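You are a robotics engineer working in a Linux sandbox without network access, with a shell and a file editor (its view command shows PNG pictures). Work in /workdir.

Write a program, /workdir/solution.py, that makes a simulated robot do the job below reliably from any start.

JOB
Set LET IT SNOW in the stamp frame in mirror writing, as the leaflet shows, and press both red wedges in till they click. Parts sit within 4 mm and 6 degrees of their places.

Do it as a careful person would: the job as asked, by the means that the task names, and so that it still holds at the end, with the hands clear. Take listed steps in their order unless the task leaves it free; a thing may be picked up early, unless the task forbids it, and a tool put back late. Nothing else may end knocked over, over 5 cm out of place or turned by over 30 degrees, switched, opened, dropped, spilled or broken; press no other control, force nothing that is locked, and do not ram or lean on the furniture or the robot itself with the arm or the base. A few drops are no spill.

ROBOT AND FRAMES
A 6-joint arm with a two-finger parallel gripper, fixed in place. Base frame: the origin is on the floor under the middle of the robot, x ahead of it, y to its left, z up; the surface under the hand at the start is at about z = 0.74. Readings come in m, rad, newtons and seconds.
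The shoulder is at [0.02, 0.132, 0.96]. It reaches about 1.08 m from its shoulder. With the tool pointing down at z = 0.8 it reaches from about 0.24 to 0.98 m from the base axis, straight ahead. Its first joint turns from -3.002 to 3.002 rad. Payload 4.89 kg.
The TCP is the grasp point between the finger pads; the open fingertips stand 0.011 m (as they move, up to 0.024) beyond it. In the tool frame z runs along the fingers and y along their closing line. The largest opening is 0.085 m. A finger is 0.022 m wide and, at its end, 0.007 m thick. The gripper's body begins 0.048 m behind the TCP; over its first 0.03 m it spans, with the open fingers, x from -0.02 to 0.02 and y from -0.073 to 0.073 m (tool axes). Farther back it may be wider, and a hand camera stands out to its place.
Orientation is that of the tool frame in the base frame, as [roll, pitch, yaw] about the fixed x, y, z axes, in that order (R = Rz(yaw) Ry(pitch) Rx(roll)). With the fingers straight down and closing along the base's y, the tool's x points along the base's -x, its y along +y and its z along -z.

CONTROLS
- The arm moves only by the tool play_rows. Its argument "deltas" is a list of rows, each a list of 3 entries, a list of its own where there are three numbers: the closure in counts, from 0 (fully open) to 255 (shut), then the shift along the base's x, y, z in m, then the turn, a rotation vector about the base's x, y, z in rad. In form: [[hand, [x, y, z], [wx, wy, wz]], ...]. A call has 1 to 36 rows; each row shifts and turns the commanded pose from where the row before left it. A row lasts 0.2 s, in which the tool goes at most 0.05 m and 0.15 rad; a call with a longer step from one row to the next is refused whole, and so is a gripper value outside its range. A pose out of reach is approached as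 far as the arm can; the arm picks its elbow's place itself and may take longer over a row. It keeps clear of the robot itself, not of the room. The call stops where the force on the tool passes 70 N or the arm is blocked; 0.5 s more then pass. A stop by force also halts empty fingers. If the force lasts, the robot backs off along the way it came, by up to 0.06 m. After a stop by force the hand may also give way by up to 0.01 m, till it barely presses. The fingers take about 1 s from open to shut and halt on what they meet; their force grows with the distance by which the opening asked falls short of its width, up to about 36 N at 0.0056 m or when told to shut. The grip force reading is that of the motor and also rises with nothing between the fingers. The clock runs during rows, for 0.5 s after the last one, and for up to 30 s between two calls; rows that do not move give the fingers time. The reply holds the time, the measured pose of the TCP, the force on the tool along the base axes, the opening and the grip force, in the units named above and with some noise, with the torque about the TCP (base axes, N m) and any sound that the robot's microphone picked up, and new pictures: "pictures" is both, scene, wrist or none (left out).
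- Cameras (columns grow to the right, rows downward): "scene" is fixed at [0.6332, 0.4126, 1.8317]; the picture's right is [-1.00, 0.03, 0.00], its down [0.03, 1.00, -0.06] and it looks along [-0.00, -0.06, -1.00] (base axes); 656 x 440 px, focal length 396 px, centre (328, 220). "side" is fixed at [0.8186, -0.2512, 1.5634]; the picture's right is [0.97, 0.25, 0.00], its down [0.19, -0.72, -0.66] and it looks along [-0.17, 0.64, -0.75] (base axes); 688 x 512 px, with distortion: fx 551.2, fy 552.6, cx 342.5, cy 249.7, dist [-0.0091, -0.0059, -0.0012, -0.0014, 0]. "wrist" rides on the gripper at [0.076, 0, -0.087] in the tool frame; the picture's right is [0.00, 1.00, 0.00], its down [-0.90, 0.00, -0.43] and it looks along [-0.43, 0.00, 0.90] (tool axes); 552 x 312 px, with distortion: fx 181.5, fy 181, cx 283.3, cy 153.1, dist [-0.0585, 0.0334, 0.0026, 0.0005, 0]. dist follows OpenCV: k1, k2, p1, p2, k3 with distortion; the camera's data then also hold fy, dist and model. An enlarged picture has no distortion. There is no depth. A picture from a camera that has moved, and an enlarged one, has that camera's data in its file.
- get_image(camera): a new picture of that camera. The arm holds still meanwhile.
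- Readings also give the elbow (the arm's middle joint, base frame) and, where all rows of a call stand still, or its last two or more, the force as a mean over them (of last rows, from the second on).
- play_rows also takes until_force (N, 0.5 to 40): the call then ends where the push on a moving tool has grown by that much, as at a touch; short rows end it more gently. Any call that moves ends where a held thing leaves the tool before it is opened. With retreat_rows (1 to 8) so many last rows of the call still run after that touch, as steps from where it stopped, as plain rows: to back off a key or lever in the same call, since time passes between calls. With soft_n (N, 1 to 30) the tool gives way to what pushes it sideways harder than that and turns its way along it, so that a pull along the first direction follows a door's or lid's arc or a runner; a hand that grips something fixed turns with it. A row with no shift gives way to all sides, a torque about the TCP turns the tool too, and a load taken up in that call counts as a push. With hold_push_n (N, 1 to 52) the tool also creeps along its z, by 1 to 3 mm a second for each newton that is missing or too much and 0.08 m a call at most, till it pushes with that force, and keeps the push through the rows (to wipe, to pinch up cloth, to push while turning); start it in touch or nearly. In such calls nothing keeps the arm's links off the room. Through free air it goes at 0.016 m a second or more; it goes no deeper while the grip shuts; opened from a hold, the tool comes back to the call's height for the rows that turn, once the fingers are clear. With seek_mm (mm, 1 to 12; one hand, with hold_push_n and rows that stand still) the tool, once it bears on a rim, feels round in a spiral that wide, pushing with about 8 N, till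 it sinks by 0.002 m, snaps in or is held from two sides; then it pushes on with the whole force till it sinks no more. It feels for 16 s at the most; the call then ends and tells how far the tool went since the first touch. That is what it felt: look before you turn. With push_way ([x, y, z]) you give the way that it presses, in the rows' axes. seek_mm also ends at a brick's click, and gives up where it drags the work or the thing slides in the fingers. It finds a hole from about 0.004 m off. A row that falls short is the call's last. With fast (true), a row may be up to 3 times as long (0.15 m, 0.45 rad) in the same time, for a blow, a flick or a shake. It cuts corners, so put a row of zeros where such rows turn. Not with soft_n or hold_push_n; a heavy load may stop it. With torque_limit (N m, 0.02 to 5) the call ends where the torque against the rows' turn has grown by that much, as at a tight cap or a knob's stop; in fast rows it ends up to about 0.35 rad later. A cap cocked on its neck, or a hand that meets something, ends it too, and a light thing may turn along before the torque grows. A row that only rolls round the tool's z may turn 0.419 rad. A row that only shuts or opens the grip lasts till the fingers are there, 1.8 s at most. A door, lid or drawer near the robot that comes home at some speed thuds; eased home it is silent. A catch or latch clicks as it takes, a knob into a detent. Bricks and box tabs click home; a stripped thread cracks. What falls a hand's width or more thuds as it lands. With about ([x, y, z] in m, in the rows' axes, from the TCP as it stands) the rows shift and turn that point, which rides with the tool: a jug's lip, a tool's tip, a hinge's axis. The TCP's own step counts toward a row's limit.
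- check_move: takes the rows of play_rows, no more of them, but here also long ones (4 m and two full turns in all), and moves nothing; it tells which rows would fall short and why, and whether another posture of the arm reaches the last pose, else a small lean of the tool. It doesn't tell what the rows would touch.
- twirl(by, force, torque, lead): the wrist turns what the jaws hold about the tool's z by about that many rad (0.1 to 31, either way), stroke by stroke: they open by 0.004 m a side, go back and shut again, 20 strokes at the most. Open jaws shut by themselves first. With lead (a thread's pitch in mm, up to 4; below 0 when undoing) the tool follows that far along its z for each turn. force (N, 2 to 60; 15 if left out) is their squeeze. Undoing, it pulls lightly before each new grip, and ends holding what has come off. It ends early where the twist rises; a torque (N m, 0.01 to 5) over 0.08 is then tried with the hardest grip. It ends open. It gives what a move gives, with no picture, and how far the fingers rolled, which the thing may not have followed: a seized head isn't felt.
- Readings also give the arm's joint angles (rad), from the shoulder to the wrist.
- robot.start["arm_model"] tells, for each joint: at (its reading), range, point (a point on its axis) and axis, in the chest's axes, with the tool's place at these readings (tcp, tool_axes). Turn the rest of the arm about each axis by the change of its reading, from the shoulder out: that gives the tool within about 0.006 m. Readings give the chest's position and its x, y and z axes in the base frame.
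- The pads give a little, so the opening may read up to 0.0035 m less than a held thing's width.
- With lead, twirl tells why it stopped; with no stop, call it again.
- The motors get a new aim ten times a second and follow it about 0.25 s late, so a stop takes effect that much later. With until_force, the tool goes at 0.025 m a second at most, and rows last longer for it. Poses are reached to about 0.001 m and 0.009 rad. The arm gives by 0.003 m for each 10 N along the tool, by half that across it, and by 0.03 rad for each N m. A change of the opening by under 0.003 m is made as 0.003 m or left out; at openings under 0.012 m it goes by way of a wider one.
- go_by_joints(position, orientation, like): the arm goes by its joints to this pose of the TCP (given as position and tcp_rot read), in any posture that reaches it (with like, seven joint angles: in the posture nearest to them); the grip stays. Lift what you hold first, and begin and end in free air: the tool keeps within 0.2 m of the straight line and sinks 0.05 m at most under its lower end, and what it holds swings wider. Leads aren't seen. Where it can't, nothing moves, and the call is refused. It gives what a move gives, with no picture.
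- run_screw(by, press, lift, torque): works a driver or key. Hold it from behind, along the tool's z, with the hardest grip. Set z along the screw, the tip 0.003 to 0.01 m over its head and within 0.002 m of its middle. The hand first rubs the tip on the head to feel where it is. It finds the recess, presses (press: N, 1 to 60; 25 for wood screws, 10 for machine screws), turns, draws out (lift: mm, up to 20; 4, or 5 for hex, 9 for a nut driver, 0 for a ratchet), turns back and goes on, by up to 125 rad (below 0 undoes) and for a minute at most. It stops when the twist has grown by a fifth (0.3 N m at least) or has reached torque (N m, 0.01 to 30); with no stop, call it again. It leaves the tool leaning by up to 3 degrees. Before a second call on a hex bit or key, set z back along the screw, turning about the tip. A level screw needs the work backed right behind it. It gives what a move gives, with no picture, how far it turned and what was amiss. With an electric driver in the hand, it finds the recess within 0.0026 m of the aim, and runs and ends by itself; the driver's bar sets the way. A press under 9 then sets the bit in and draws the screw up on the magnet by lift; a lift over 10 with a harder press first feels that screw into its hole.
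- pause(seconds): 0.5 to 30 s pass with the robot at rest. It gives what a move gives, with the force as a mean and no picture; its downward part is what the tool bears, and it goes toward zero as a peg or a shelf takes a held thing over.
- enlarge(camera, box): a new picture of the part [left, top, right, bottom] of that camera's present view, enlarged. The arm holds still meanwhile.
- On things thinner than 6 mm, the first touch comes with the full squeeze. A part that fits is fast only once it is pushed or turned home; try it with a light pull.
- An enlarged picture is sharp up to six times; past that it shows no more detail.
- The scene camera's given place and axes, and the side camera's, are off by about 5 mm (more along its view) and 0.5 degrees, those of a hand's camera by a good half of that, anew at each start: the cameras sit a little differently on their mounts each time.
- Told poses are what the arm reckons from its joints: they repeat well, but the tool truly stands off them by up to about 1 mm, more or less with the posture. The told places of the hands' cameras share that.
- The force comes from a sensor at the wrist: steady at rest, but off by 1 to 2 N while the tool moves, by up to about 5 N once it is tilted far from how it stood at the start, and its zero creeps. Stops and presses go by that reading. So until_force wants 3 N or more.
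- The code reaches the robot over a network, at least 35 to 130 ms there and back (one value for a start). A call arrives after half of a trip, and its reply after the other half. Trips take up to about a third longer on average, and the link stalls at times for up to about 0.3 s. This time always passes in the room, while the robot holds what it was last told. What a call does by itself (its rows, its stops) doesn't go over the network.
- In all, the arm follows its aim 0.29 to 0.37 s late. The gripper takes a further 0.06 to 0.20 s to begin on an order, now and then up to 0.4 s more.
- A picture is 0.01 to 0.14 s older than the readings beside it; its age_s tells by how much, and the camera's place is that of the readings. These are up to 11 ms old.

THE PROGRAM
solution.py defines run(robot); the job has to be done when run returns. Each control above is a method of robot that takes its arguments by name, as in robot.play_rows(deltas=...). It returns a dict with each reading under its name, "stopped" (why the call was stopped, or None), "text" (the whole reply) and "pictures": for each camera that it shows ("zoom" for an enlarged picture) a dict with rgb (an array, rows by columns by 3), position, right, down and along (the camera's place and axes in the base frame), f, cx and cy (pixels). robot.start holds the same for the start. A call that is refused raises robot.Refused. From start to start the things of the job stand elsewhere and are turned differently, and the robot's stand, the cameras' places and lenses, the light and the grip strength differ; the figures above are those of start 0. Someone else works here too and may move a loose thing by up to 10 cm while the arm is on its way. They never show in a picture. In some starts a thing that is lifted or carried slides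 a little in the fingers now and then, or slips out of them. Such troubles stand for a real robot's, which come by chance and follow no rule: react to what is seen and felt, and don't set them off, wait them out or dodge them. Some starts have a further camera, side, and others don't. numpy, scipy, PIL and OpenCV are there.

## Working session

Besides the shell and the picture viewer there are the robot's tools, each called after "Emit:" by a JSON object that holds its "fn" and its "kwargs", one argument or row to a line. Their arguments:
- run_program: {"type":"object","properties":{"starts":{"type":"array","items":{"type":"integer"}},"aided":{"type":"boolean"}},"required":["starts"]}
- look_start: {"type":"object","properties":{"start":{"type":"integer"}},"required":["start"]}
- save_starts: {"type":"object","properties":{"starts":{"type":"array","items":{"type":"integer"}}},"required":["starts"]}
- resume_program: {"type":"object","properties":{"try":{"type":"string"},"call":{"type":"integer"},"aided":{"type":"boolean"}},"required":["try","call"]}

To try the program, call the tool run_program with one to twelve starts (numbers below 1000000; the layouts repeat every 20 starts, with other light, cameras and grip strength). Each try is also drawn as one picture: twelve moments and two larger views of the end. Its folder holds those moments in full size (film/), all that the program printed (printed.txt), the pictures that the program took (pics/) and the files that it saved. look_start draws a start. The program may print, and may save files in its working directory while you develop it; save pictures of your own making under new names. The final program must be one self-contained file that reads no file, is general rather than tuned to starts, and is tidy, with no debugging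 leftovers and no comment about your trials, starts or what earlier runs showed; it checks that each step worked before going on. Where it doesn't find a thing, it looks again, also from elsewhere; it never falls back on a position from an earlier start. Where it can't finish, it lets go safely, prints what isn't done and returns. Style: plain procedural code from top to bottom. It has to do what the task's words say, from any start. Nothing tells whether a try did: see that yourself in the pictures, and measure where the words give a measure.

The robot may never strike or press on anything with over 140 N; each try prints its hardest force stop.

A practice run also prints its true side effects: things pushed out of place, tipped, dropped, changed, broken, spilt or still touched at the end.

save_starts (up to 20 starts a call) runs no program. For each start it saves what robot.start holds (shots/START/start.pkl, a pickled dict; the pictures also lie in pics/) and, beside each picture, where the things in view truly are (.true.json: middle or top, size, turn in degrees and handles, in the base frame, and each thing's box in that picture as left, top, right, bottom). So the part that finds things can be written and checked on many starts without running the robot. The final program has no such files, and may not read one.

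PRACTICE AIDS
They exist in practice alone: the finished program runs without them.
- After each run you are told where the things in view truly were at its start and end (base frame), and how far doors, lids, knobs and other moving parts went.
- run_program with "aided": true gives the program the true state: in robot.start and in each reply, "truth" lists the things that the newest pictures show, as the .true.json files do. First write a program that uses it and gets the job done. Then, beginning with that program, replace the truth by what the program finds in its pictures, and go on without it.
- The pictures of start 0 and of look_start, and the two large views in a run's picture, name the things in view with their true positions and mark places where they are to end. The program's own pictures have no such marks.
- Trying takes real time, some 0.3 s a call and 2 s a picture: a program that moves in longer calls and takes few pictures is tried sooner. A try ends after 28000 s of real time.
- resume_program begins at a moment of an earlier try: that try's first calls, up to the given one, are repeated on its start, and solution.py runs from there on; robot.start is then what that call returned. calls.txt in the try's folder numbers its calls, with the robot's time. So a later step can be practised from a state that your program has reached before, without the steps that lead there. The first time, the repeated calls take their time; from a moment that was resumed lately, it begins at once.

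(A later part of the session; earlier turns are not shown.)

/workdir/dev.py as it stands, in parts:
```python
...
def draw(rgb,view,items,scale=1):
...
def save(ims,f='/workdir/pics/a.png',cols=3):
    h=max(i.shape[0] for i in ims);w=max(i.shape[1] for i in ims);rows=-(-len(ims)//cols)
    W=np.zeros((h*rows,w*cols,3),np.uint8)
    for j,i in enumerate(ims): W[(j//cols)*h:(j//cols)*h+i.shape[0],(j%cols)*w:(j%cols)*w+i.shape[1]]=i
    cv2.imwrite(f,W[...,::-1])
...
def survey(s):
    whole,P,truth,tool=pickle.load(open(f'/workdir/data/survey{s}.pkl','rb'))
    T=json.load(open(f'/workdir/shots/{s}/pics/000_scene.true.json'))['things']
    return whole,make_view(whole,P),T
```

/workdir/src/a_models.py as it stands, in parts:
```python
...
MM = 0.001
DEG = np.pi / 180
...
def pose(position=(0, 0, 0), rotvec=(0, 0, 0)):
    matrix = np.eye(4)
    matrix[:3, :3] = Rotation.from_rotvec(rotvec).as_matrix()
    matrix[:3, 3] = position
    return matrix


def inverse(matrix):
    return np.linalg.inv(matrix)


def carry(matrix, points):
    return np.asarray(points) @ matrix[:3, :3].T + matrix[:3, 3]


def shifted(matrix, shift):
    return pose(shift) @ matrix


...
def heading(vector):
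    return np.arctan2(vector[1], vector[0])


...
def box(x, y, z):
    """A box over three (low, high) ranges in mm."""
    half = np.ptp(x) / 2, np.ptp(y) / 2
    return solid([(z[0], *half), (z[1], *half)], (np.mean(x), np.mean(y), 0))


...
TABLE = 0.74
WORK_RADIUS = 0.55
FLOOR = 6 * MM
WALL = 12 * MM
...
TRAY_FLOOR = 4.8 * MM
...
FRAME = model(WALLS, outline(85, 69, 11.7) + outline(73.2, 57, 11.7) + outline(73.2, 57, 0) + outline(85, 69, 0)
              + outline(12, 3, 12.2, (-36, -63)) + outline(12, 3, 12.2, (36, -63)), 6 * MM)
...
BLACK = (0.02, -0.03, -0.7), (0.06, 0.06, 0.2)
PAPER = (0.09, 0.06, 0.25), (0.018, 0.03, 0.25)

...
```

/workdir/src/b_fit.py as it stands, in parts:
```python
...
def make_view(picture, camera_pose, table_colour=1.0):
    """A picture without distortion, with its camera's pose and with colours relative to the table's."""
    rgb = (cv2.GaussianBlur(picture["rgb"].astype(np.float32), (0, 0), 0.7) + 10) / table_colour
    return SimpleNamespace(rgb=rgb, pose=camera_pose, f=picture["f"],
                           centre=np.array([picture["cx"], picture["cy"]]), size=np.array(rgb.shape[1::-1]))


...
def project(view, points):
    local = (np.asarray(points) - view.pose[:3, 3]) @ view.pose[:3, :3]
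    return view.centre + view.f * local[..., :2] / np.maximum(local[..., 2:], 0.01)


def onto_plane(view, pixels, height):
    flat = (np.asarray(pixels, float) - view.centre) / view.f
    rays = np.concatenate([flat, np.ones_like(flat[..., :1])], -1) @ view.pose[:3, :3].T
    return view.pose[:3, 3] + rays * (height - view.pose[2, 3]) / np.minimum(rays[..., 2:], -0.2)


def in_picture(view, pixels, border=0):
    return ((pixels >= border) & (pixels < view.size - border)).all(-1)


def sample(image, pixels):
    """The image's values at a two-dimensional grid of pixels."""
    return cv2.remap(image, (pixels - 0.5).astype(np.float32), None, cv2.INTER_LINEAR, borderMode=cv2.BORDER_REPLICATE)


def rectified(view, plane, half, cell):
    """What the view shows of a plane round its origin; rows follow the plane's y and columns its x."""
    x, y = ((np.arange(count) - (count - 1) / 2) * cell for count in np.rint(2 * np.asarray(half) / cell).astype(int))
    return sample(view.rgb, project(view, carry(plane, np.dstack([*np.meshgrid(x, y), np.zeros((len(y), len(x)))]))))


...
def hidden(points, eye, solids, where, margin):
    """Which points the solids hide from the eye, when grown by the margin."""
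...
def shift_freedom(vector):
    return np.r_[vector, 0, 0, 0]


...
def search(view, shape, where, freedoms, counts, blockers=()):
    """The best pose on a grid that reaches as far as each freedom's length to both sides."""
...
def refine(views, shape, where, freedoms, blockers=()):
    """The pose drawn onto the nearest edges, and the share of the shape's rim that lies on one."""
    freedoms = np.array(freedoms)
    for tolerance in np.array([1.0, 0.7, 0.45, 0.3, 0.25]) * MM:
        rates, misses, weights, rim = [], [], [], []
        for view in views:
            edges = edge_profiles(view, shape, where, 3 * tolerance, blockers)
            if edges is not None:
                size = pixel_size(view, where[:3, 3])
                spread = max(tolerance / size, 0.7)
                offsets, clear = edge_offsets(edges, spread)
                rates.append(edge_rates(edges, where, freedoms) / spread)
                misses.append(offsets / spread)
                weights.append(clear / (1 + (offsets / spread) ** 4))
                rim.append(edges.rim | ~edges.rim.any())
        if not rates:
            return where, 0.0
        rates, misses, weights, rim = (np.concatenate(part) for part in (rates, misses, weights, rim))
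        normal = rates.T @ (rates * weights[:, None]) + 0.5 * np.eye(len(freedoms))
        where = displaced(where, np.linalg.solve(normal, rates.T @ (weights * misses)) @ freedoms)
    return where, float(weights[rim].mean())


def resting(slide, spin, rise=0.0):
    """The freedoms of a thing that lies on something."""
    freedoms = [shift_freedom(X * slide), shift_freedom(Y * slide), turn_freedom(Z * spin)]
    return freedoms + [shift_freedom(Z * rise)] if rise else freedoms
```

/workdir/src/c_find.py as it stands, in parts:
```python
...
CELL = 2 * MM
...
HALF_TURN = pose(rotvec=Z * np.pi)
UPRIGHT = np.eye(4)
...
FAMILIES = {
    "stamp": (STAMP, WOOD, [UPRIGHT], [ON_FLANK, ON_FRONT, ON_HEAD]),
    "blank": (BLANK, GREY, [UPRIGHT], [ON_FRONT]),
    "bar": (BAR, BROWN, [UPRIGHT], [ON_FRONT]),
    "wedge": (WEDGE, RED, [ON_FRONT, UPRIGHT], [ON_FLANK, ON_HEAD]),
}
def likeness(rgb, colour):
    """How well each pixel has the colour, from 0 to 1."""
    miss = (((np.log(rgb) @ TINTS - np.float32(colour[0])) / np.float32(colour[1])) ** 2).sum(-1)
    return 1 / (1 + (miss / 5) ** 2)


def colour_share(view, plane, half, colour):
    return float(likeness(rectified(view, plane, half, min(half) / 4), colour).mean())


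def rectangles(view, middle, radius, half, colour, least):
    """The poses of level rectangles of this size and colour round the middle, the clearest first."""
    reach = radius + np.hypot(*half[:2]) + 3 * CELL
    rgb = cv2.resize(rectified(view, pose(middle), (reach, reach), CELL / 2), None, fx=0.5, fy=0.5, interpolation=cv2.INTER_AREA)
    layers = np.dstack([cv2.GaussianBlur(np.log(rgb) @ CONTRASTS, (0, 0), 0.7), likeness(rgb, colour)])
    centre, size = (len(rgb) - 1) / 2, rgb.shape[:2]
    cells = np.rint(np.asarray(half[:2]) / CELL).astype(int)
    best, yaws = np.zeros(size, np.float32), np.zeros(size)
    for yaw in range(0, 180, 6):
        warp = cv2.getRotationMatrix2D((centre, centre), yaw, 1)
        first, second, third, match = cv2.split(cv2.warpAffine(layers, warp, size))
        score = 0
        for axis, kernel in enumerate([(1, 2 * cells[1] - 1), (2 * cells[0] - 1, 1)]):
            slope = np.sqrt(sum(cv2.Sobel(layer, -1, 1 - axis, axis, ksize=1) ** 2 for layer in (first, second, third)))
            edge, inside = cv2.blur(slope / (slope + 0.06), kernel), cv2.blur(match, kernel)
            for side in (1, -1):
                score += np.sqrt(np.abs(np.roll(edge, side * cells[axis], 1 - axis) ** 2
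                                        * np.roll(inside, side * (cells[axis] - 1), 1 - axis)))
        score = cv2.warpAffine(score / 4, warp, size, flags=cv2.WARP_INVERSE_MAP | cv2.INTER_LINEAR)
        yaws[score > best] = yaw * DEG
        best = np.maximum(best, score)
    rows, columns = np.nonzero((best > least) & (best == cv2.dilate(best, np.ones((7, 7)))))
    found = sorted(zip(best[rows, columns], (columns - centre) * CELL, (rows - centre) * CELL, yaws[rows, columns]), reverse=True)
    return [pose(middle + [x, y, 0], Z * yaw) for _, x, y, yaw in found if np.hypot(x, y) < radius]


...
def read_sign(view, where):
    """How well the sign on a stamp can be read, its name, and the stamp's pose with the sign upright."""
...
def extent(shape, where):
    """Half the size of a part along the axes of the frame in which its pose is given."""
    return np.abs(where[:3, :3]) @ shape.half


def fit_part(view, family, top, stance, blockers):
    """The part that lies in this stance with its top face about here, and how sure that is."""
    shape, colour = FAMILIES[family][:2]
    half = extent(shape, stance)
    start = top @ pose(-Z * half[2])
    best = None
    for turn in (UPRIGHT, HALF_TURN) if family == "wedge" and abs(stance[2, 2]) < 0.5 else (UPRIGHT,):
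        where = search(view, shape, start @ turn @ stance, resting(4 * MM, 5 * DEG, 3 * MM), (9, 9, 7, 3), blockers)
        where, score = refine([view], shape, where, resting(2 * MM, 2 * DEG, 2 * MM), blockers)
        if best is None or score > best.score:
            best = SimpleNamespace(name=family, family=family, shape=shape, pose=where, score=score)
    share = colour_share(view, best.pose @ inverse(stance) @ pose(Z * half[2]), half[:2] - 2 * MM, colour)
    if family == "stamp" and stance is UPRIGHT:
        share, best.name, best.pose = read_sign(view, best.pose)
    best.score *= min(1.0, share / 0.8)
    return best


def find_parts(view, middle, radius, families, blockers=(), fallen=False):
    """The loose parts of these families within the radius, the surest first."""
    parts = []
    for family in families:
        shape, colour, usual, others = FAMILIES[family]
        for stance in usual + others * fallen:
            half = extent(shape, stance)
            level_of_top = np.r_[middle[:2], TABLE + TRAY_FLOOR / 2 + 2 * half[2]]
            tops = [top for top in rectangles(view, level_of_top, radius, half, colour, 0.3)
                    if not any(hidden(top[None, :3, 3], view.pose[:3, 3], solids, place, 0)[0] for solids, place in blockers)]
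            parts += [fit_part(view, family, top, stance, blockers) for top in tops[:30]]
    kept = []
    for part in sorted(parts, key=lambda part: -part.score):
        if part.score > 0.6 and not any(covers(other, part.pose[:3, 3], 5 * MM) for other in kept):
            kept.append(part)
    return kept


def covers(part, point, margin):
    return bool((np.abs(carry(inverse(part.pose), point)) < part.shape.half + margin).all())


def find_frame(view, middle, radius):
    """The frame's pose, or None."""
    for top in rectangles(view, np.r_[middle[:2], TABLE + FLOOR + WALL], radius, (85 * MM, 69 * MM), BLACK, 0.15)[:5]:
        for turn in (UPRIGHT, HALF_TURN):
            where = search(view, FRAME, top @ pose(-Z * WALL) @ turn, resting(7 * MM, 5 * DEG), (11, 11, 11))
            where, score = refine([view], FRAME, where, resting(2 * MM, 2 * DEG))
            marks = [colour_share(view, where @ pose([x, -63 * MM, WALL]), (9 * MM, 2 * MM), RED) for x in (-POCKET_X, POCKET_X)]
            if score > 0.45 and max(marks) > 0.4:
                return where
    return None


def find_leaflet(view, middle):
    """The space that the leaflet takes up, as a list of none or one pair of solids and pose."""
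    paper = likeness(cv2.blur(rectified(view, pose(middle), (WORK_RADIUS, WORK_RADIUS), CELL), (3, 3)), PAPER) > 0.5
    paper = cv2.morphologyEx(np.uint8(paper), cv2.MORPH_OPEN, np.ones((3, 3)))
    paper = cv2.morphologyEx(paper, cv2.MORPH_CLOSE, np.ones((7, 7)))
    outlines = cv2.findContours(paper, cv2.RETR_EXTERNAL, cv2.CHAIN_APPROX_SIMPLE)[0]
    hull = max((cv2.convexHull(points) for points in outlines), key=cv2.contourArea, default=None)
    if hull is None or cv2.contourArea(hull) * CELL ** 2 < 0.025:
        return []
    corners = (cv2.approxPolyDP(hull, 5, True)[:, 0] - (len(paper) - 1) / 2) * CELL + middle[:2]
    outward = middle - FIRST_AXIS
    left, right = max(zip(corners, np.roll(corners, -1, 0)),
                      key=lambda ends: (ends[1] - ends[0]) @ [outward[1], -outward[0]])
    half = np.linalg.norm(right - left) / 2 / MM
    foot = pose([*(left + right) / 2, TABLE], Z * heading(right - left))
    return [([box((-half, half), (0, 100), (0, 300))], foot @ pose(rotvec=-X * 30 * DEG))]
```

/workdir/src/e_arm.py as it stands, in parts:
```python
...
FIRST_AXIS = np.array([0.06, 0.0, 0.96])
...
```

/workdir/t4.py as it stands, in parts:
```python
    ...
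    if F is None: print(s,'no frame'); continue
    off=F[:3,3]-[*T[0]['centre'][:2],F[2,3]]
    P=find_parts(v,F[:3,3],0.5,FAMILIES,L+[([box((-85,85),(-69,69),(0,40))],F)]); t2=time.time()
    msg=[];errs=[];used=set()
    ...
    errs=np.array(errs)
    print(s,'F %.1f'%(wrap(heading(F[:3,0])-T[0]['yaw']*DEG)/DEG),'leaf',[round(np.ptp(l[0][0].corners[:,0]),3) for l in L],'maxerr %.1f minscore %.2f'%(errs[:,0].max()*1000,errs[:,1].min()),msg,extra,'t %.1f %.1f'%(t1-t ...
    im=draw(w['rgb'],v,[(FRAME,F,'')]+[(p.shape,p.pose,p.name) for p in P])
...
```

```bash
cd /workdir && python3 - <<'EOF'
s=open('src/a_models.py').read()
s=s.replace("PAPER = (0.09, 0.06, 0.25), (0.018, 0.03, 0.25)","PAPER = (0.047, 0.03, 0.32), (0.014, 0.02, 0.08)")
open('src/a_models.py','w').write(s)
s=open('src/c_find.py').read()
s=s.replace("for yaw in range(0, 180, 6):","for yaw in range(0, 180, 6 if half[0] < 30 * MM else 3):")
s=s.replace('''resting(7 * MM, 5 * DEG), (11, 11, 11))
            where, score = refine([view], FRAME, where, resting(2 * MM, 2 * DEG))''','''resting(5 * MM, 3 * DEG), (11, 11, 11))
            where, score = refine([view], FRAME, where, resting(2 * MM, 2 * DEG) + [shift_freedom(view.pose[:3, 2] * 0.02)])''')
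s=s.replace('''    best.score *= min(1.0, share / 0.8)
''','''    best.dbg = (best.score, share)
    best.score *= min(1.0, share / 0.8)
    if family != "blank":
        best.score *= min(1.0, (1 - colour_around(view, best, colour)) / 0.8)
''')
s=s.replace('''def fit_part(''','''def colour_around(view, part, colour):
    """The share of the ground round a part that has this colour."""
    half = np.abs(part.pose[2, :3]) @ part.shape.half
    ring = carry(part.pose, part.shape.points + np.sign(part.shape.points) * 5 * MM)
    ring[:, 2] = part.pose[2, 3] - half
    ring = ring[~hidden(ring, view.pose[:3, 3], part.shape.solids, part.pose, 2 * MM)]
    return float(likeness(sample(view.rgb, project(view, ring)[None]), colour).mean())


def fit_part(''')
open('src/c_find.py','w').write(s)
s=open('t4.py').read()
s=s.replace("    off=F[:3,3]-[*T[0]['centre'][:2],F[2,3]]\n","    F0=pose([*T[0]['centre'][:2],0.746],Z*T[0]['yaw']*DEG); dz=F[2,3]-0.746; v.pose=shifted(v.pose,(F0-F)[:3,3]); F=shifted(F,(F0-F)[:3,3]); off=0; L=find_leaflet(v,mid)\n")
s=s.replace("'leaf',[round(np.ptp(l[0][0].corners[:,0]),3) for l in L]","'dz %.0f'%(dz*1000),'leaf',[int(1000*np.ptp(l[0][0].corners[:,0])) for l in L],[(p.name,'%.2f %.2f %.2f'%(p.score,*p.dbg)) for p in P if p.score<.72]")
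open('t4.py','w').write(s)
EOF
python3 t4.py
```

```text
0 F -0.3 dz -4 leaf [414] [('bar', '0.63 0.73 0.70')] maxerr 2.3 minscore 0.72 [] [('wedge', 0.83), ('bar', 0.81), ('bar', 0.63)] t 0.3 3.3
1 F 0.1 dz -6 leaf [386] [('blank', '0.68 0.72 0.76')] maxerr 4.0 minscore 0.87 [] [('wedge', 0.97), ('blank', 0.68)] t 0.3 3.0
2 F -0.9 dz 13 leaf [417] [] maxerr 6.3 minscore 0.78 [] [('wedge', 0.96)] t 0.3 3.1
3 F -0.1 dz -1 leaf [418] [] maxerr 2.8 minscore 0.87 [] [('wedge', 0.99)] t 0.3 3.1
4 F 0.4 dz 3 leaf [417] [] maxerr 2.6 minscore 0.84 [] [] t 0.3 3.4
5 F -0.1 dz 6 leaf [416] [('wedge', '0.70 0.70 1.00')] maxerr 5.5 minscore 0.70 [] [('wedge', 0.93)] t 0.3 2.9
6 F -0.3 dz 4 leaf [417] [('wedge', '0.67 0.67 1.00')] maxerr 3.2 minscore 0.77 [] [('wedge', 0.67)] t 0.3 2.9
7 F -0.2 dz -1 leaf [412] [] maxerr 3.0 minscore 0.82 [] [('wedge', 0.97)] t 0.3 2.8
8 F 0.5 dz 12 leaf [417] [('blank', '0.61 0.77 0.64')] maxerr 3.1 minscore 0.86 [] [('wedge', 0.91), ('blank', 0.61)] t 0.3 2.8
9 F -0.8 dz -3 leaf [418] [] maxerr 3.7 minscore 0.73 [] [('wedge', 0.98)] t 0.3 2.8
10 F 0.2 dz 13 leaf [419] [('wedge', '0.69 0.69 1.00'), ('O', '0.64 0.64 0.92')] maxerr 5.4 minscore 0.64 [] [('wedge', 0.69)] t 0.3 3.0
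11 F 0.1 dz 1 leaf [420] [('bar', '0.72 0.72 0.99')] maxerr 4.0 minscore 0.72 [] [('wedge', 0.87)] t 0.3 3.1
12 F 0.0 dz 10 leaf [420] [('wedge', '0.71 0.71 1.00')] maxerr 3.8 minscore 0.73 [] [('wedge', 0.71)] t 0.3 3.1
13 F -0.1 dz -0 leaf [417] [('wedge', '0.69 0.69 0.98'), ('bar', '0.62 0.88 0.57')] maxerr 3.3 minscore 0.73 [] [('wedge', 0.69), ('bar', 0.62)] t 0.3 2.9
14 no frame
15 F 0.3 dz -7 leaf [415] [('bar', '0.65 0.75 0.70')] maxerr 4.7 minscore 0.78 [] [('wedge', 0.78), ('bar', 0.65)] t 0.3 2.7
16 F -0.3 dz 1 leaf [417] [] maxerr 10.9 minscore 0.81 [] [('wedge', 0.85)] t 0.3 2.7
17 F 0.4 dz 11 leaf [417] [('blank', '0.68 0.68 0.87')] maxerr 3.2 minscore 0.82 [] [('wedge', 0.85), ('blank', 0.68)] t 0.3 2.8
18 F 0.4 dz 5 leaf [416] [('bar', '0.70 0.98 0.85'), ('blank', '0.70 0.70 1.00'), ('bar', '0.65 0.94 0.83')] maxerr 4.5 minscore 0.70 [] [('wedge', 0.98), ('bar', 0.7), ('bar', 0.65)] t 0.3 2.8
19 F 0.3 dz 5 leaf [418] [] maxerr 2.8 minscore 0.77 [] [('wedge', 0.82)] t 0.3 2.7
```

```bash
cd /workdir && cat > t6.py <<'EOF'
exec(open('dev.py').read())
import sys
ims=[]
for s in (0,1,4,5,6,10,11,12,13,14,17,18):
    w,v,T=survey(s); mid=onto_plane(v,v.centre,TABLE)
    v=make_view(w,v.pose,np.median(rectified(v,pose(mid),(.4,.4),.01),(0,1)))
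    F=find_frame(v,mid,0.3)
    if F is None:
        for top in rectangles(v, np.r_[mid[:2], TABLE + FLOOR + WALL], .3, (85 * MM, 69 * MM), BLACK, 0.1)[:3]:
            where = search(v, FRAME, top @ pose(-Z * WALL), resting(5 * MM, 3 * DEG), (11, 11, 11))
            where, score = refine([v], FRAME, where, resting(2 * MM, 2 * DEG)+ [shift_freedom(v.pose[:3, 2] * 0.02)])
            print(s,top[:3,3]-T[0]['centre'],heading(top[:3,0])/DEG,T[0]['yaw'],where[:3,3]-T[0]['centre'],score)
        continue
    F0=pose([*T[0]['centre'][:2],0.746],Z*T[0]['yaw']*DEG); v.pose=shifted(v.pose,(F0-F)[:3,3]); F=shifted(F,(F0-F)[:3,3]); L=find_leaflet(v,mid)
    P=find_parts(v,F[:3,3],0.5,FAMILIES,L+[([box((-85,85),(-69,69),(0,40))],F)])
    for p in P:
        if p.score<.72 or (s==0 and p.name=='bar'):
            c=project(v,p.pose[:3,3]); r=130 if p.name=='bar' else 52
            x0,y0=np.clip((c-r).astype(int),0,v.size-2*r)
            vv=SimpleNamespace(**vars(v)); vv.centre=v.centre-[x0,y0]; vv.rgb=np.ascontiguousarray(v.rgb[y0:y0+2*r,x0:x0+2*r]); vv.size=np.array([2*r,2*r])
            ims.append(draw(w['rgb'][y0:y0+2*r,x0:x0+2*r],vv,[(p.shape,p.pose,'%d %s %.2f z%.0f'%(s,p.name,p.score,1000*(p.pose[2,3]-extent(p.shape,p.pose)[2]-.74)))],130/r))
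save(ims,cols=7)
EOF
python3 t6.py
```

```text
14 [ 0.006 -0.009  0.009] 48.0 48.0 [ 0.01  -0.014 -0.002] 0.26447697816482935
14 [-0.218  0.179  0.009] 147.0 48.0 [-0.224  0.175 -0.003] 0.22208871561028798
14 [-0.222  0.201  0.009] 57.0 48.0 [-0.218  0.197 -0.   ] 0.2761505091325949
```

View /workdir/pics/a.png

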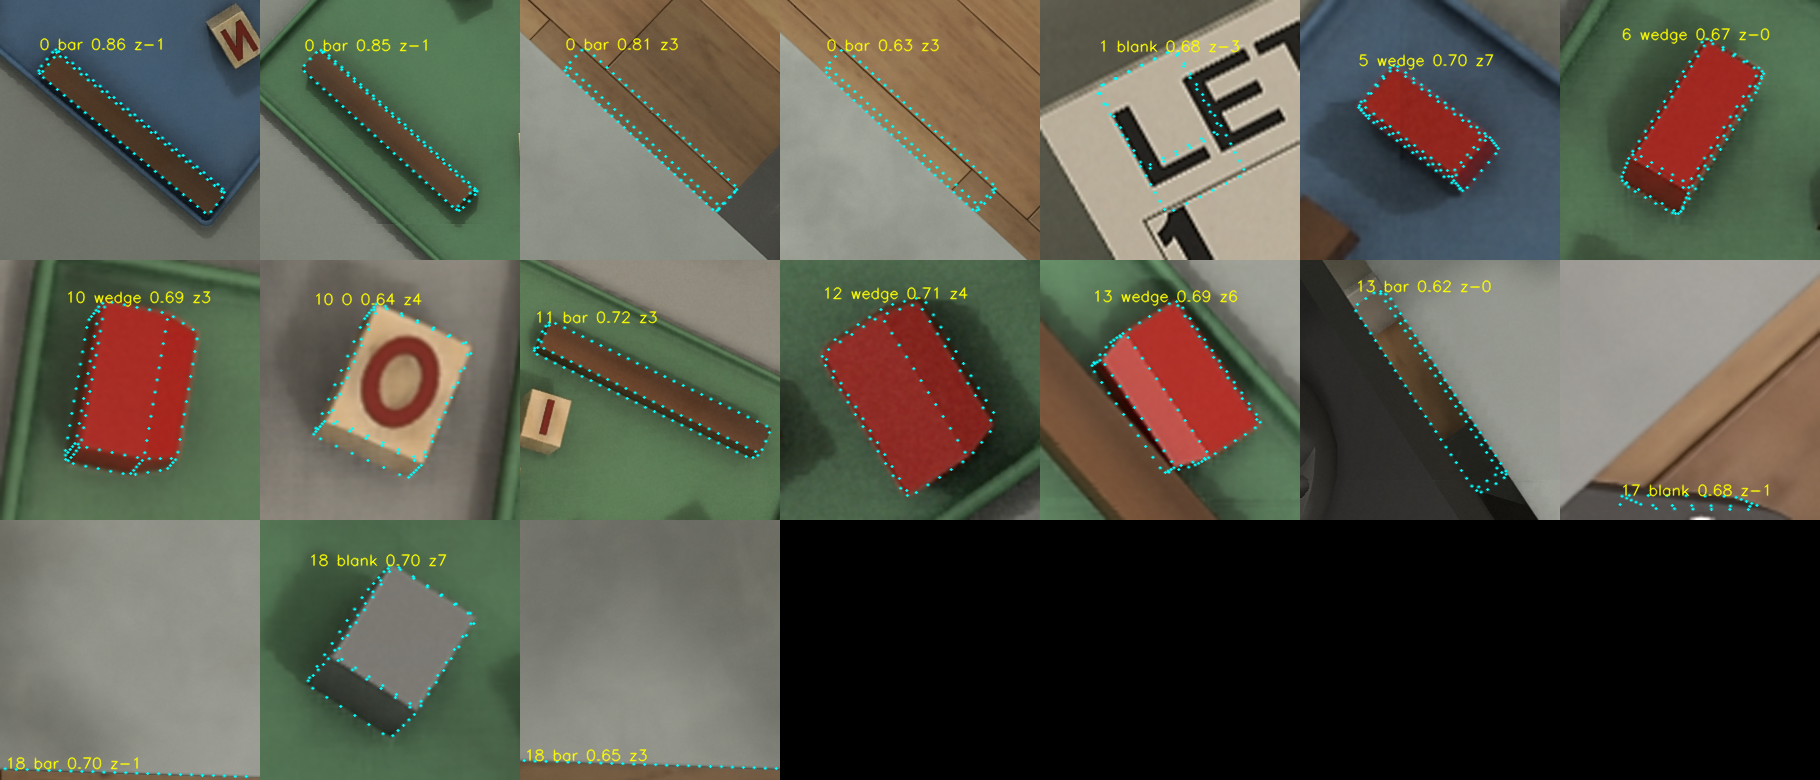

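```bash
cd /workdir && python3 - <<'EOF'
s=open('src/a_models.py').read()
s=s.replace("PAPER =","TIMBER = (0.25, 0.25, -0.2), (0.08, 0.08, 0.8)\nPAPER =")
open('src/a_models.py','w').write(s)
s=open('src/b_fit.py').read()
s=s.replace("spread = max(tolerance / size, 0.7)","spread = max(tolerance / size, 1.0)")
open('src/b_fit.py','w').write(s)
s=open('src/c_find.py').read()
s=s.replace("resting(5 * MM, 3 * DEG), (11, 11, 11))","resting(15 * MM, 3 * DEG), (21, 21, 7))")
s=s.replace('''    if family != "blank":
        best.score *= min(1.0, (1 - colour_around(view, best, colour)) / 0.8)
''','''    best.score *= min(1.0, (1 - timber_around(view, best)) / 0.8)
    best.score *= in_picture(view, project(view, carry(best.pose, shape.points))).mean()
''')
a=s.index("def colour_around"); b=s.index("def fit_part")
s=s[:a]+'''def timber_around(view, part):
    """The share of the ground round a part that is floor or another table."""
    ring = carry(part.pose, part.shape.points + np.sign(part.shape.points) * 5 * MM)
    ring[:, 2] = part.pose[2, 3] - extent(part.shape, part.pose)[2]
    ring = ring[~hidden(ring, view.pose[:3, 3], part.shape.solids, part.pose, 2 * MM)]
    return float(likeness(sample(view.rgb, project(view, ring)[None]), TIMBER).mean())


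'''+s[b:]
s=s.replace("    half = np.linalg.norm(right - left) / 2 / MM\n","    half = 215 + abs(np.linalg.norm(right - left) / 2 / MM - 210)\n")
s=s.replace("(0, 300))], foot","(0, 310))], foot")
open('src/c_find.py','w').write(s)
EOF
python3 t4.py
```

```text
0 F -0.3 dz -5 leaf [590] [] maxerr 4.0 minscore 0.87 ['STANCE'] [('wedge', np.float64(0.94)), ('bar', np.float64(0.82))] t 0.3 3.1
1 F 0.1 dz -1 leaf [467] [] maxerr 5.5 minscore 0.88 [] [('wedge', np.float64(0.98))] t 0.3 3.1
2 F -0.9 dz 12 leaf [431] [] maxerr 5.6 minscore 0.87 [] [('wedge', np.float64(0.98))] t 0.3 3.0
3 F -0.1 dz -1 leaf [431] [] maxerr 2.4 minscore 0.93 [] [('wedge', np.float64(1.0))] t 0.3 2.9
4 F 0.4 dz 4 leaf [433] [('wedge', '0.67 0.67 1.00')] maxerr 2.7 minscore 0.87 [] [('wedge', np.float64(0.67))] t 0.3 3.0
5 F -0.1 dz 6 leaf [433] [] maxerr 5.3 minscore 0.81 [] [('wedge', np.float64(0.97))] t 0.3 2.9
6 F -0.3 dz 4 leaf [432] [] maxerr 3.5 minscore 0.82 [] [('wedge', np.float64(0.79))] t 0.3 2.9
7 F -0.2 dz -0 leaf [437] [] maxerr 3.3 minscore 0.89 [] [('wedge', np.float64(0.99))] t 0.3 2.8
8 F 0.5 dz 10 leaf [432] [] maxerr 3.3 minscore 0.90 [] [('wedge', np.float64(0.93)), ('blank', np.float64(0.82))] t 0.3 2.7
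9 F -0.8 dz -6 leaf [430] [] maxerr 3.4 minscore 0.77 [] [('wedge', np.float64(0.99))] t 0.3 2.9
10 F 0.1 dz 12 leaf [430] [('O', '0.72 0.72 0.92'), ('blank', '0.63 0.78 0.65')] maxerr 4.5 minscore 0.72 [] [('wedge', np.float64(0.73)), ('blank', np.float64(0.63))] t 0.3 3.1
11 F 0.1 dz 2 leaf [430] [] maxerr 4.1 minscore 0.80 [] [('wedge', np.float64(0.92))] t 0.3 3.1
12 F 0.1 dz 10 leaf [430] [('bar', '0.61 0.61 0.94')] maxerr 3.7 minscore 0.80 [] [('wedge', np.float64(0.75)), ('bar', np.float64(0.61))] t 0.3 3.0
13 F -0.1 dz 0 leaf [432] [('bar', '0.61 0.90 0.54')] maxerr 2.8 minscore 0.78 [] [('bar', np.float64(0.61))] t 0.3 2.9
14 F 0.9 dz 3 leaf [431] [] maxerr 7.0 minscore 0.89 [] [('wedge', np.float64(0.99))] t 0.3 2.8
15 F 0.2 dz -8 leaf [432] [('bar', '0.60 0.75 0.64')] maxerr 4.6 minscore 0.80 [] [('wedge', np.float64(0.78)), ('bar', np.float64(0.76)), ('bar', np.float64(0.6))] t 0.3 2.9
16 F -0.3 dz -0 leaf [432] [] maxerr 3.3 minscore 0.82 [] [('wedge', np.float64(0.92))] t 0.3 2.9
17 F 0.4 dz 11 leaf [432] [] maxerr 3.0 minscore 0.88 [] [('wedge', np.float64(0.89))] t 0.3 3.0
18 F 0.4 dz 5 leaf [433] [] maxerr 4.6 minscore 0.74 [] [('wedge', np.float64(0.99))] t 0.3 3.0
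19 F 0.3 dz 6 leaf [431] [] maxerr 2.9 minscore 0.83 [] [('wedge', np.float64(0.89))] t 0.3 2.9
```

```bash
cd /workdir && sed -i 's/TIMBER = (0.25, 0.25, -0.2), (0.08, 0.08, 0.8)/TIMBER = (0.24, 0.34, -0.1), (0.06, 0.06, 0.5)/' src/a_models.py && sed -i 's/part.score > 0.6 and/part.score > 0.5 and/' src/c_find.py && sed -i 's/for s in (0,1,4,5,6,10,11,12,13,14,17,18)/for s in (0,4,8,10,12,13,15)/; s/if p.score<.72 or (s==0 and p.name==.bar.)/if p.score<.75 or (s in (0,13) and p.name=="wedge") or (s==8 and p.name=="blank")/' t6.py && python3 t6.py && cat > t7.py <<'EOF'
exec(open('dev.py').read())
ims=[]
for s in (0,1,9):
    w,v,T=survey(s); mid=onto_plane(v,v.centre,TABLE)
    v=make_view(w,v.pose,np.median(rectified(v,pose(mid),(.4,.4),.01),(0,1)))
    paper = likeness(cv2.blur(rectified(v, pose(mid), (WORK_RADIUS, WORK_RADIUS), CELL), (3, 3)), PAPER)
    ims.append(np.dstack([np.uint8(paper*255)]*3))
save(ims,'pics/b.png')
EOF
python3 t7.py
```

```text
(no output)
```

View /workdir/pics/a.png

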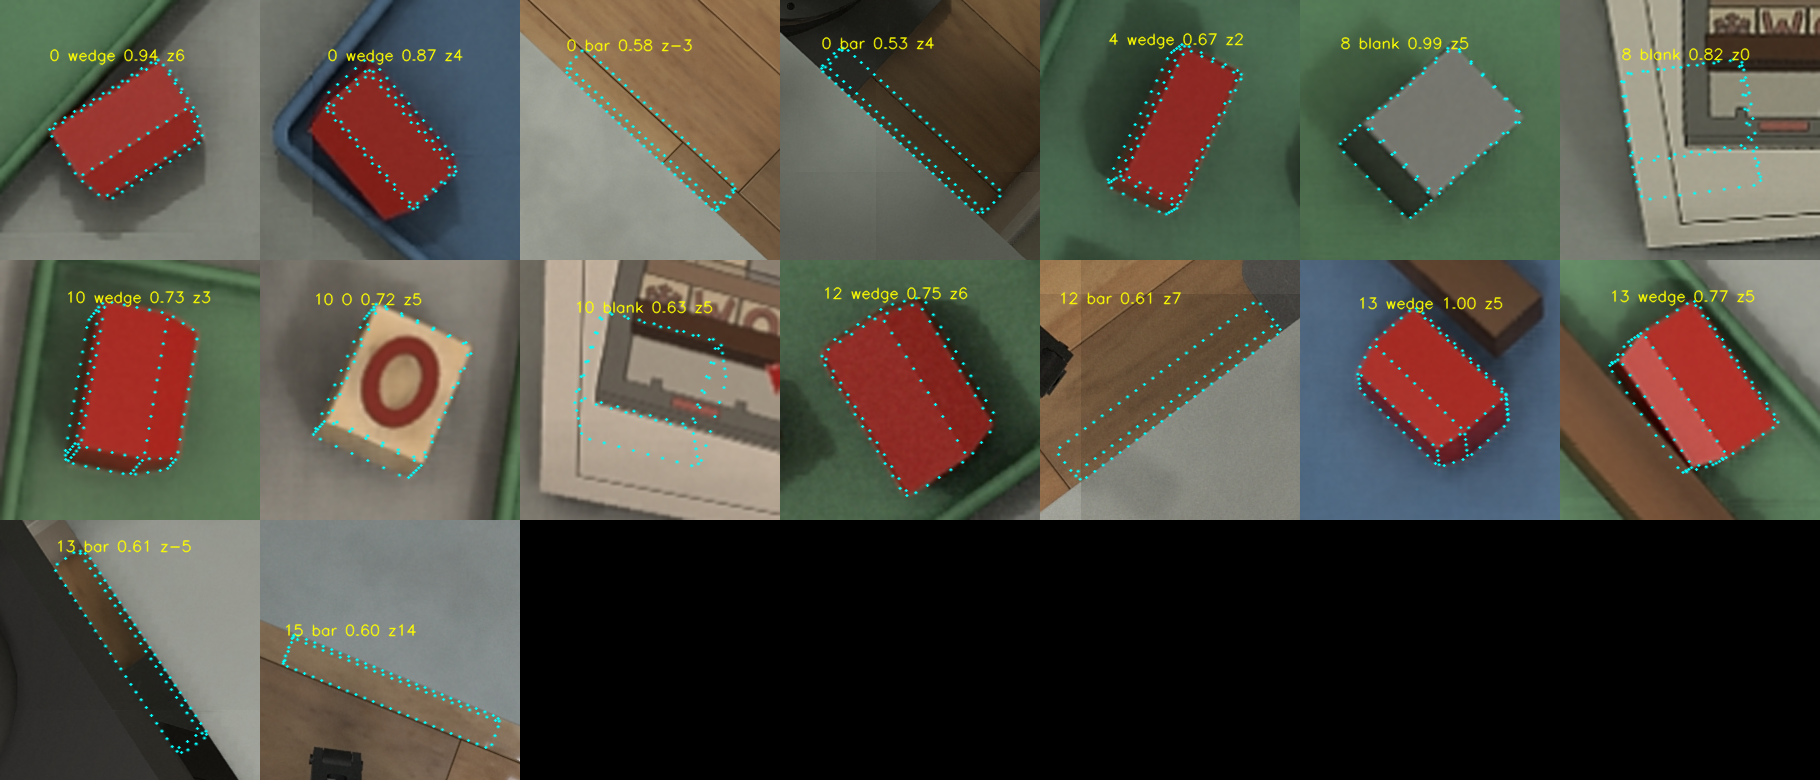

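View /workdir/pics/b.png

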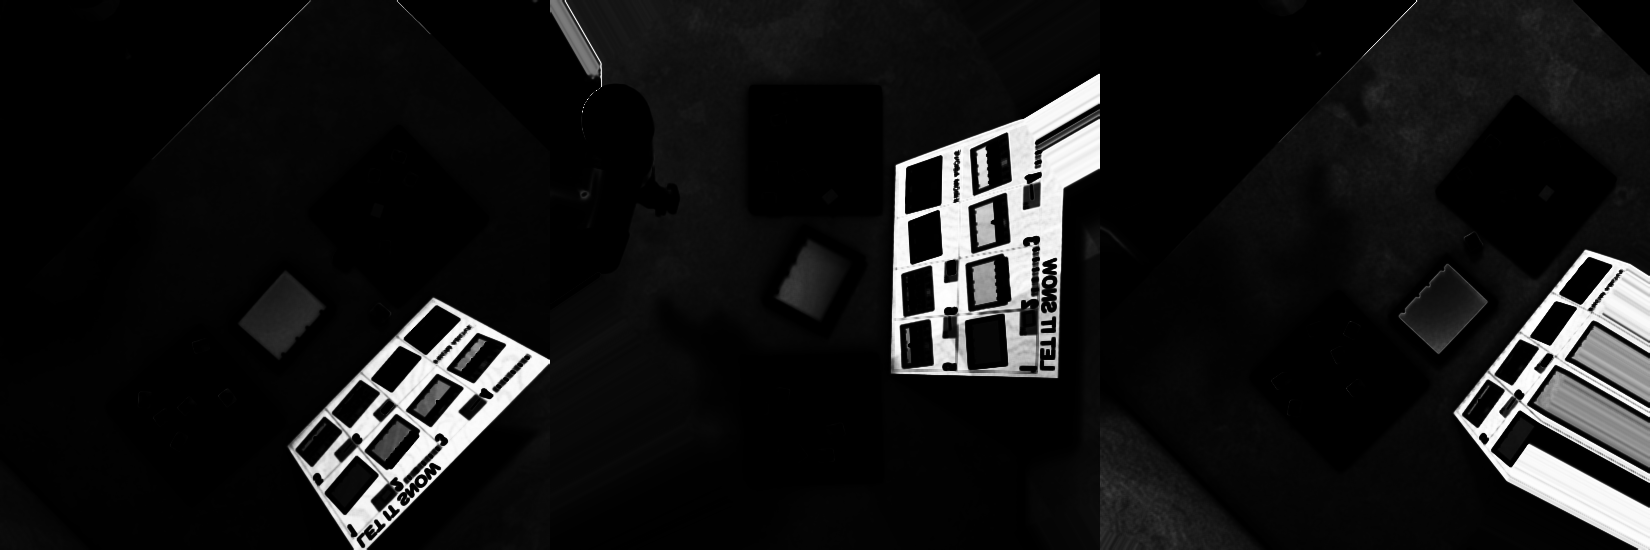

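```bash
cd /workdir && python3 - <<'EOF'
s=open('src/c_find.py').read()
a=s.index("def timber_around"); b=s.index("def fit_part")
s=s[:a]+'''def spill(view, part, colours):
    """The share of the part's surroundings, just outside its rim, that has one of the colours."""
    ring = carry(part.pose, part.shape.points + np.sign(part.shape.points) * 3 * MM)
    ring = ring[~hidden(ring, view.pose[:3, 3], part.shape.solids, part.pose, 1.5 * MM)]
    rgb = sample(view.rgb, project(view, ring)[None])
    return float(np.max([likeness(rgb, colour) for colour in colours], 0).mean())


'''+s[b:]
a=s.index("def fit_part"); b=s.index("def covers")
s=s[:a]+'''def fit_part(view, family, top, stance, blockers):
    """The part that lies in this stance with its top face about here, and how sure that is."""
    shape, colour = FAMILIES[family][:2]
    half = extent(shape, stance)
    where = search(view, shape, top @ pose(-Z * half[2]) @ stance, resting(4 * MM, 5 * DEG, 3 * MM), (9, 9, 7, 3), blockers)
    where, score = refine([view], shape, where, resting(2 * MM, 2 * DEG, 2 * MM), blockers)
    part = SimpleNamespace(name=family, family=family, shape=shape, pose=where)
    if family == "stamp" and stance is UPRIGHT:
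        share, part.name, part.pose = read_sign(view, where)
    else:
        share = colour_share(view, where @ inverse(stance) @ pose(Z * half[2]), half[:2] - 2 * MM, colour)
    alone = 1 - spill(view, part, [TIMBER] if family == "blank" else [TIMBER, colour])
    seen = in_picture(view, project(view, carry(where, shape.points))).mean()
    part.score = float(score * min(1, share / 0.8) * min(1, alone / 0.9) * seen)
    part.dbg = (score, share, alone)
    return part


def find_parts(view, middle, radius, families, leaflet, blockers=(), fallen=False):
    """The loose parts of these families within the radius, the surest first."""
    parts = []
    for family in families:
        shape, colour, usual, others = FAMILIES[family]
        for stance in usual + others * fallen:
            half = extent(shape, stance)
            tops = rectangles(view, np.r_[middle[:2], TABLE + TRAY_FLOOR / 2 + 2 * half[2]], radius, half, colour, 0.3)
            tops = [top for top in tops if not any(
                hidden(np.r_[top[:2, 3], TABLE][None], view.pose[:3, 3], *space, 8 * MM)[0] for space in leaflet)]
            turns = (UPRIGHT, HALF_TURN) if family == "wedge" and abs(stance[2, 2]) < 0.5 else (UPRIGHT,)
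            parts += [fit_part(view, family, top @ turn, stance, blockers) for top in tops[:30] for turn in turns]
    kept = []
    for part in sorted(parts, key=lambda part: -part.score):
        if part.score > 0.5 and not any(covers(other, part.pose[:3, 3], 5 * MM) for other in kept):
            kept.append(part)
    return kept


'''+s[b:]
a=s.index("    corners = (cv2.approxPolyDP")
s=s[:a]+'''    corners = (hull[:, 0] - (len(paper) - 1) / 2) * CELL + middle[:2]
    outward = heading(middle - FIRST_AXIS)
    feet = []
    for yaw in outward + np.arange(-135, -45) * DEG:
        along, back = (corners @ pose(rotvec=Z * yaw)[:2, :2]).T
        front = along[back < back.min() + 10 * MM]
        feet.append((np.ptp(front), pose(Z * TABLE, Z * yaw) @ pose([(front.min() + front.max()) / 2, back.min(), 0])))
    width = max(width for width, _ in feet)
    widest = [foot for span, foot in feet if span > width - 10 * MM]
    half = 215 + abs(width / 2 / MM - 210)
    return [([box((-half, half), (0, 100), (0, 310))], widest[len(widest) // 2] @ pose(rotvec=-X * 30 * DEG))]
'''
open('src/c_find.py','w').write(s)
s=open('t4.py').read()
s=s.replace("L+[([box((-85,85),(-69,69),(0,40))],F)]","L").replace("'%.2f %.2f %.2f'%(p.score,*p.dbg)","'%.2f %.2f %.2f %.2f'%(p.score,*p.dbg)")
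open('t4.py','w').write(s)
EOF
python3 t4.py
```

```text
0 F -0.3 dz -5 leaf [430] [('bar', '0.56 0.82 0.91 0.61')] maxerr 2.3 minscore 0.83 [] [('wedge', 0.87), ('bar', 0.56)] t 0.3 3.1
1 F 0.1 dz -1 leaf [443] [] maxerr 5.5 minscore 0.83 [] [('wedge', 0.87)] t 0.4 3.2
2 F -0.9 dz 12 leaf [437] [('blank', '0.52 0.52 0.98 0.99')] maxerr 5.6 minscore 0.87 [] [('wedge', 0.94), ('blank', 0.52)] t 0.3 3.3
3 F -0.1 dz -1 leaf [431] [] maxerr 2.4 minscore 0.90 [] [('wedge', 0.88)] t 0.3 3.3
4 F 0.4 dz 4 leaf [430] [('wedge', '0.67 0.67 1.00 0.91')] maxerr 2.7 minscore 0.86 [] [('wedge', 0.67)] t 0.4 3.8
5 F -0.1 dz 6 leaf [430] [] maxerr 5.3 minscore 0.81 [] [('wedge', 0.85)] t 0.4 3.7
6 F -0.3 dz 4 leaf [431] [] maxerr 3.5 minscore 0.81 [] [('wedge', 0.79)] t 0.4 3.4
7 F -0.2 dz -0 leaf [432] [('blank', '0.51 0.51 0.97 0.99')] maxerr 3.3 minscore 0.78 [] [('wedge', 0.86), ('blank', 0.51)] t 0.4 3.4
8 F 0.5 dz 10 leaf [431] [] maxerr 3.3 minscore 0.83 [] [('wedge', 0.82)] t 0.4 3.3
9 F -0.8 dz -6 leaf [436] [] maxerr 3.4 minscore 0.77 [] [('wedge', 0.99)] t 0.4 3.5
10 F 0.1 dz 12 leaf [433] [('wedge', '0.68 0.73 1.00 0.83'), ('O', '0.67 0.72 0.92 0.84')] maxerr 4.5 minscore 0.67 [] [('wedge', 0.68)] t 0.4 3.8
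11 F 0.1 dz 2 leaf [434] [('blank', '0.51 0.51 0.97 0.99')] maxerr 4.1 minscore 0.77 [] [('wedge', 0.79), ('blank', 0.51)] t 0.4 3.7
12 F 0.1 dz 10 leaf [437] [('blank', '0.53 0.53 0.90 0.99')] maxerr 3.7 minscore 0.74 [] [('wedge', 0.72), ('blank', 0.53)] t 0.4 4.0
13 F -0.1 dz 0 leaf [430] [('wedge', '0.69 0.77 0.98 0.81'), ('bar', '0.62 0.90 0.57 0.88')] maxerr 2.8 minscore 0.74 [] [('wedge', 0.69), ('bar', 0.62)] t 0.4 3.7
14 F 0.9 dz 3 leaf [431] [] maxerr 7.0 minscore 0.75 [] [('wedge', 0.81)] t 0.4 4.0
15 F 0.2 dz -8 leaf [432] [('bar', '0.59 0.76 0.80 0.71'), ('blank', '0.51 0.51 0.94 0.99')] maxerr 4.6 minscore 0.80 [] [('wedge', 0.75), ('bar', 0.59), ('blank', 0.51)] t 0.5 3.5
16 F -0.3 dz -0 leaf [434] [] maxerr 3.3 minscore 0.81 [] [('wedge', 0.87)] t 0.3 3.6
17 F 0.4 dz 11 leaf [431] [] maxerr 3.0 minscore 0.88 [] [('wedge', 0.74)] t 0.4 3.5
18 F 0.4 dz 5 leaf [432] [] maxerr 4.6 minscore 0.73 [] [('wedge', 0.87)] t 0.4 3.4
19 F 0.3 dz 6 leaf [431] [] maxerr 2.9 minscore 0.81 [] [('wedge', 0.84)] t 0.4 3.3
```

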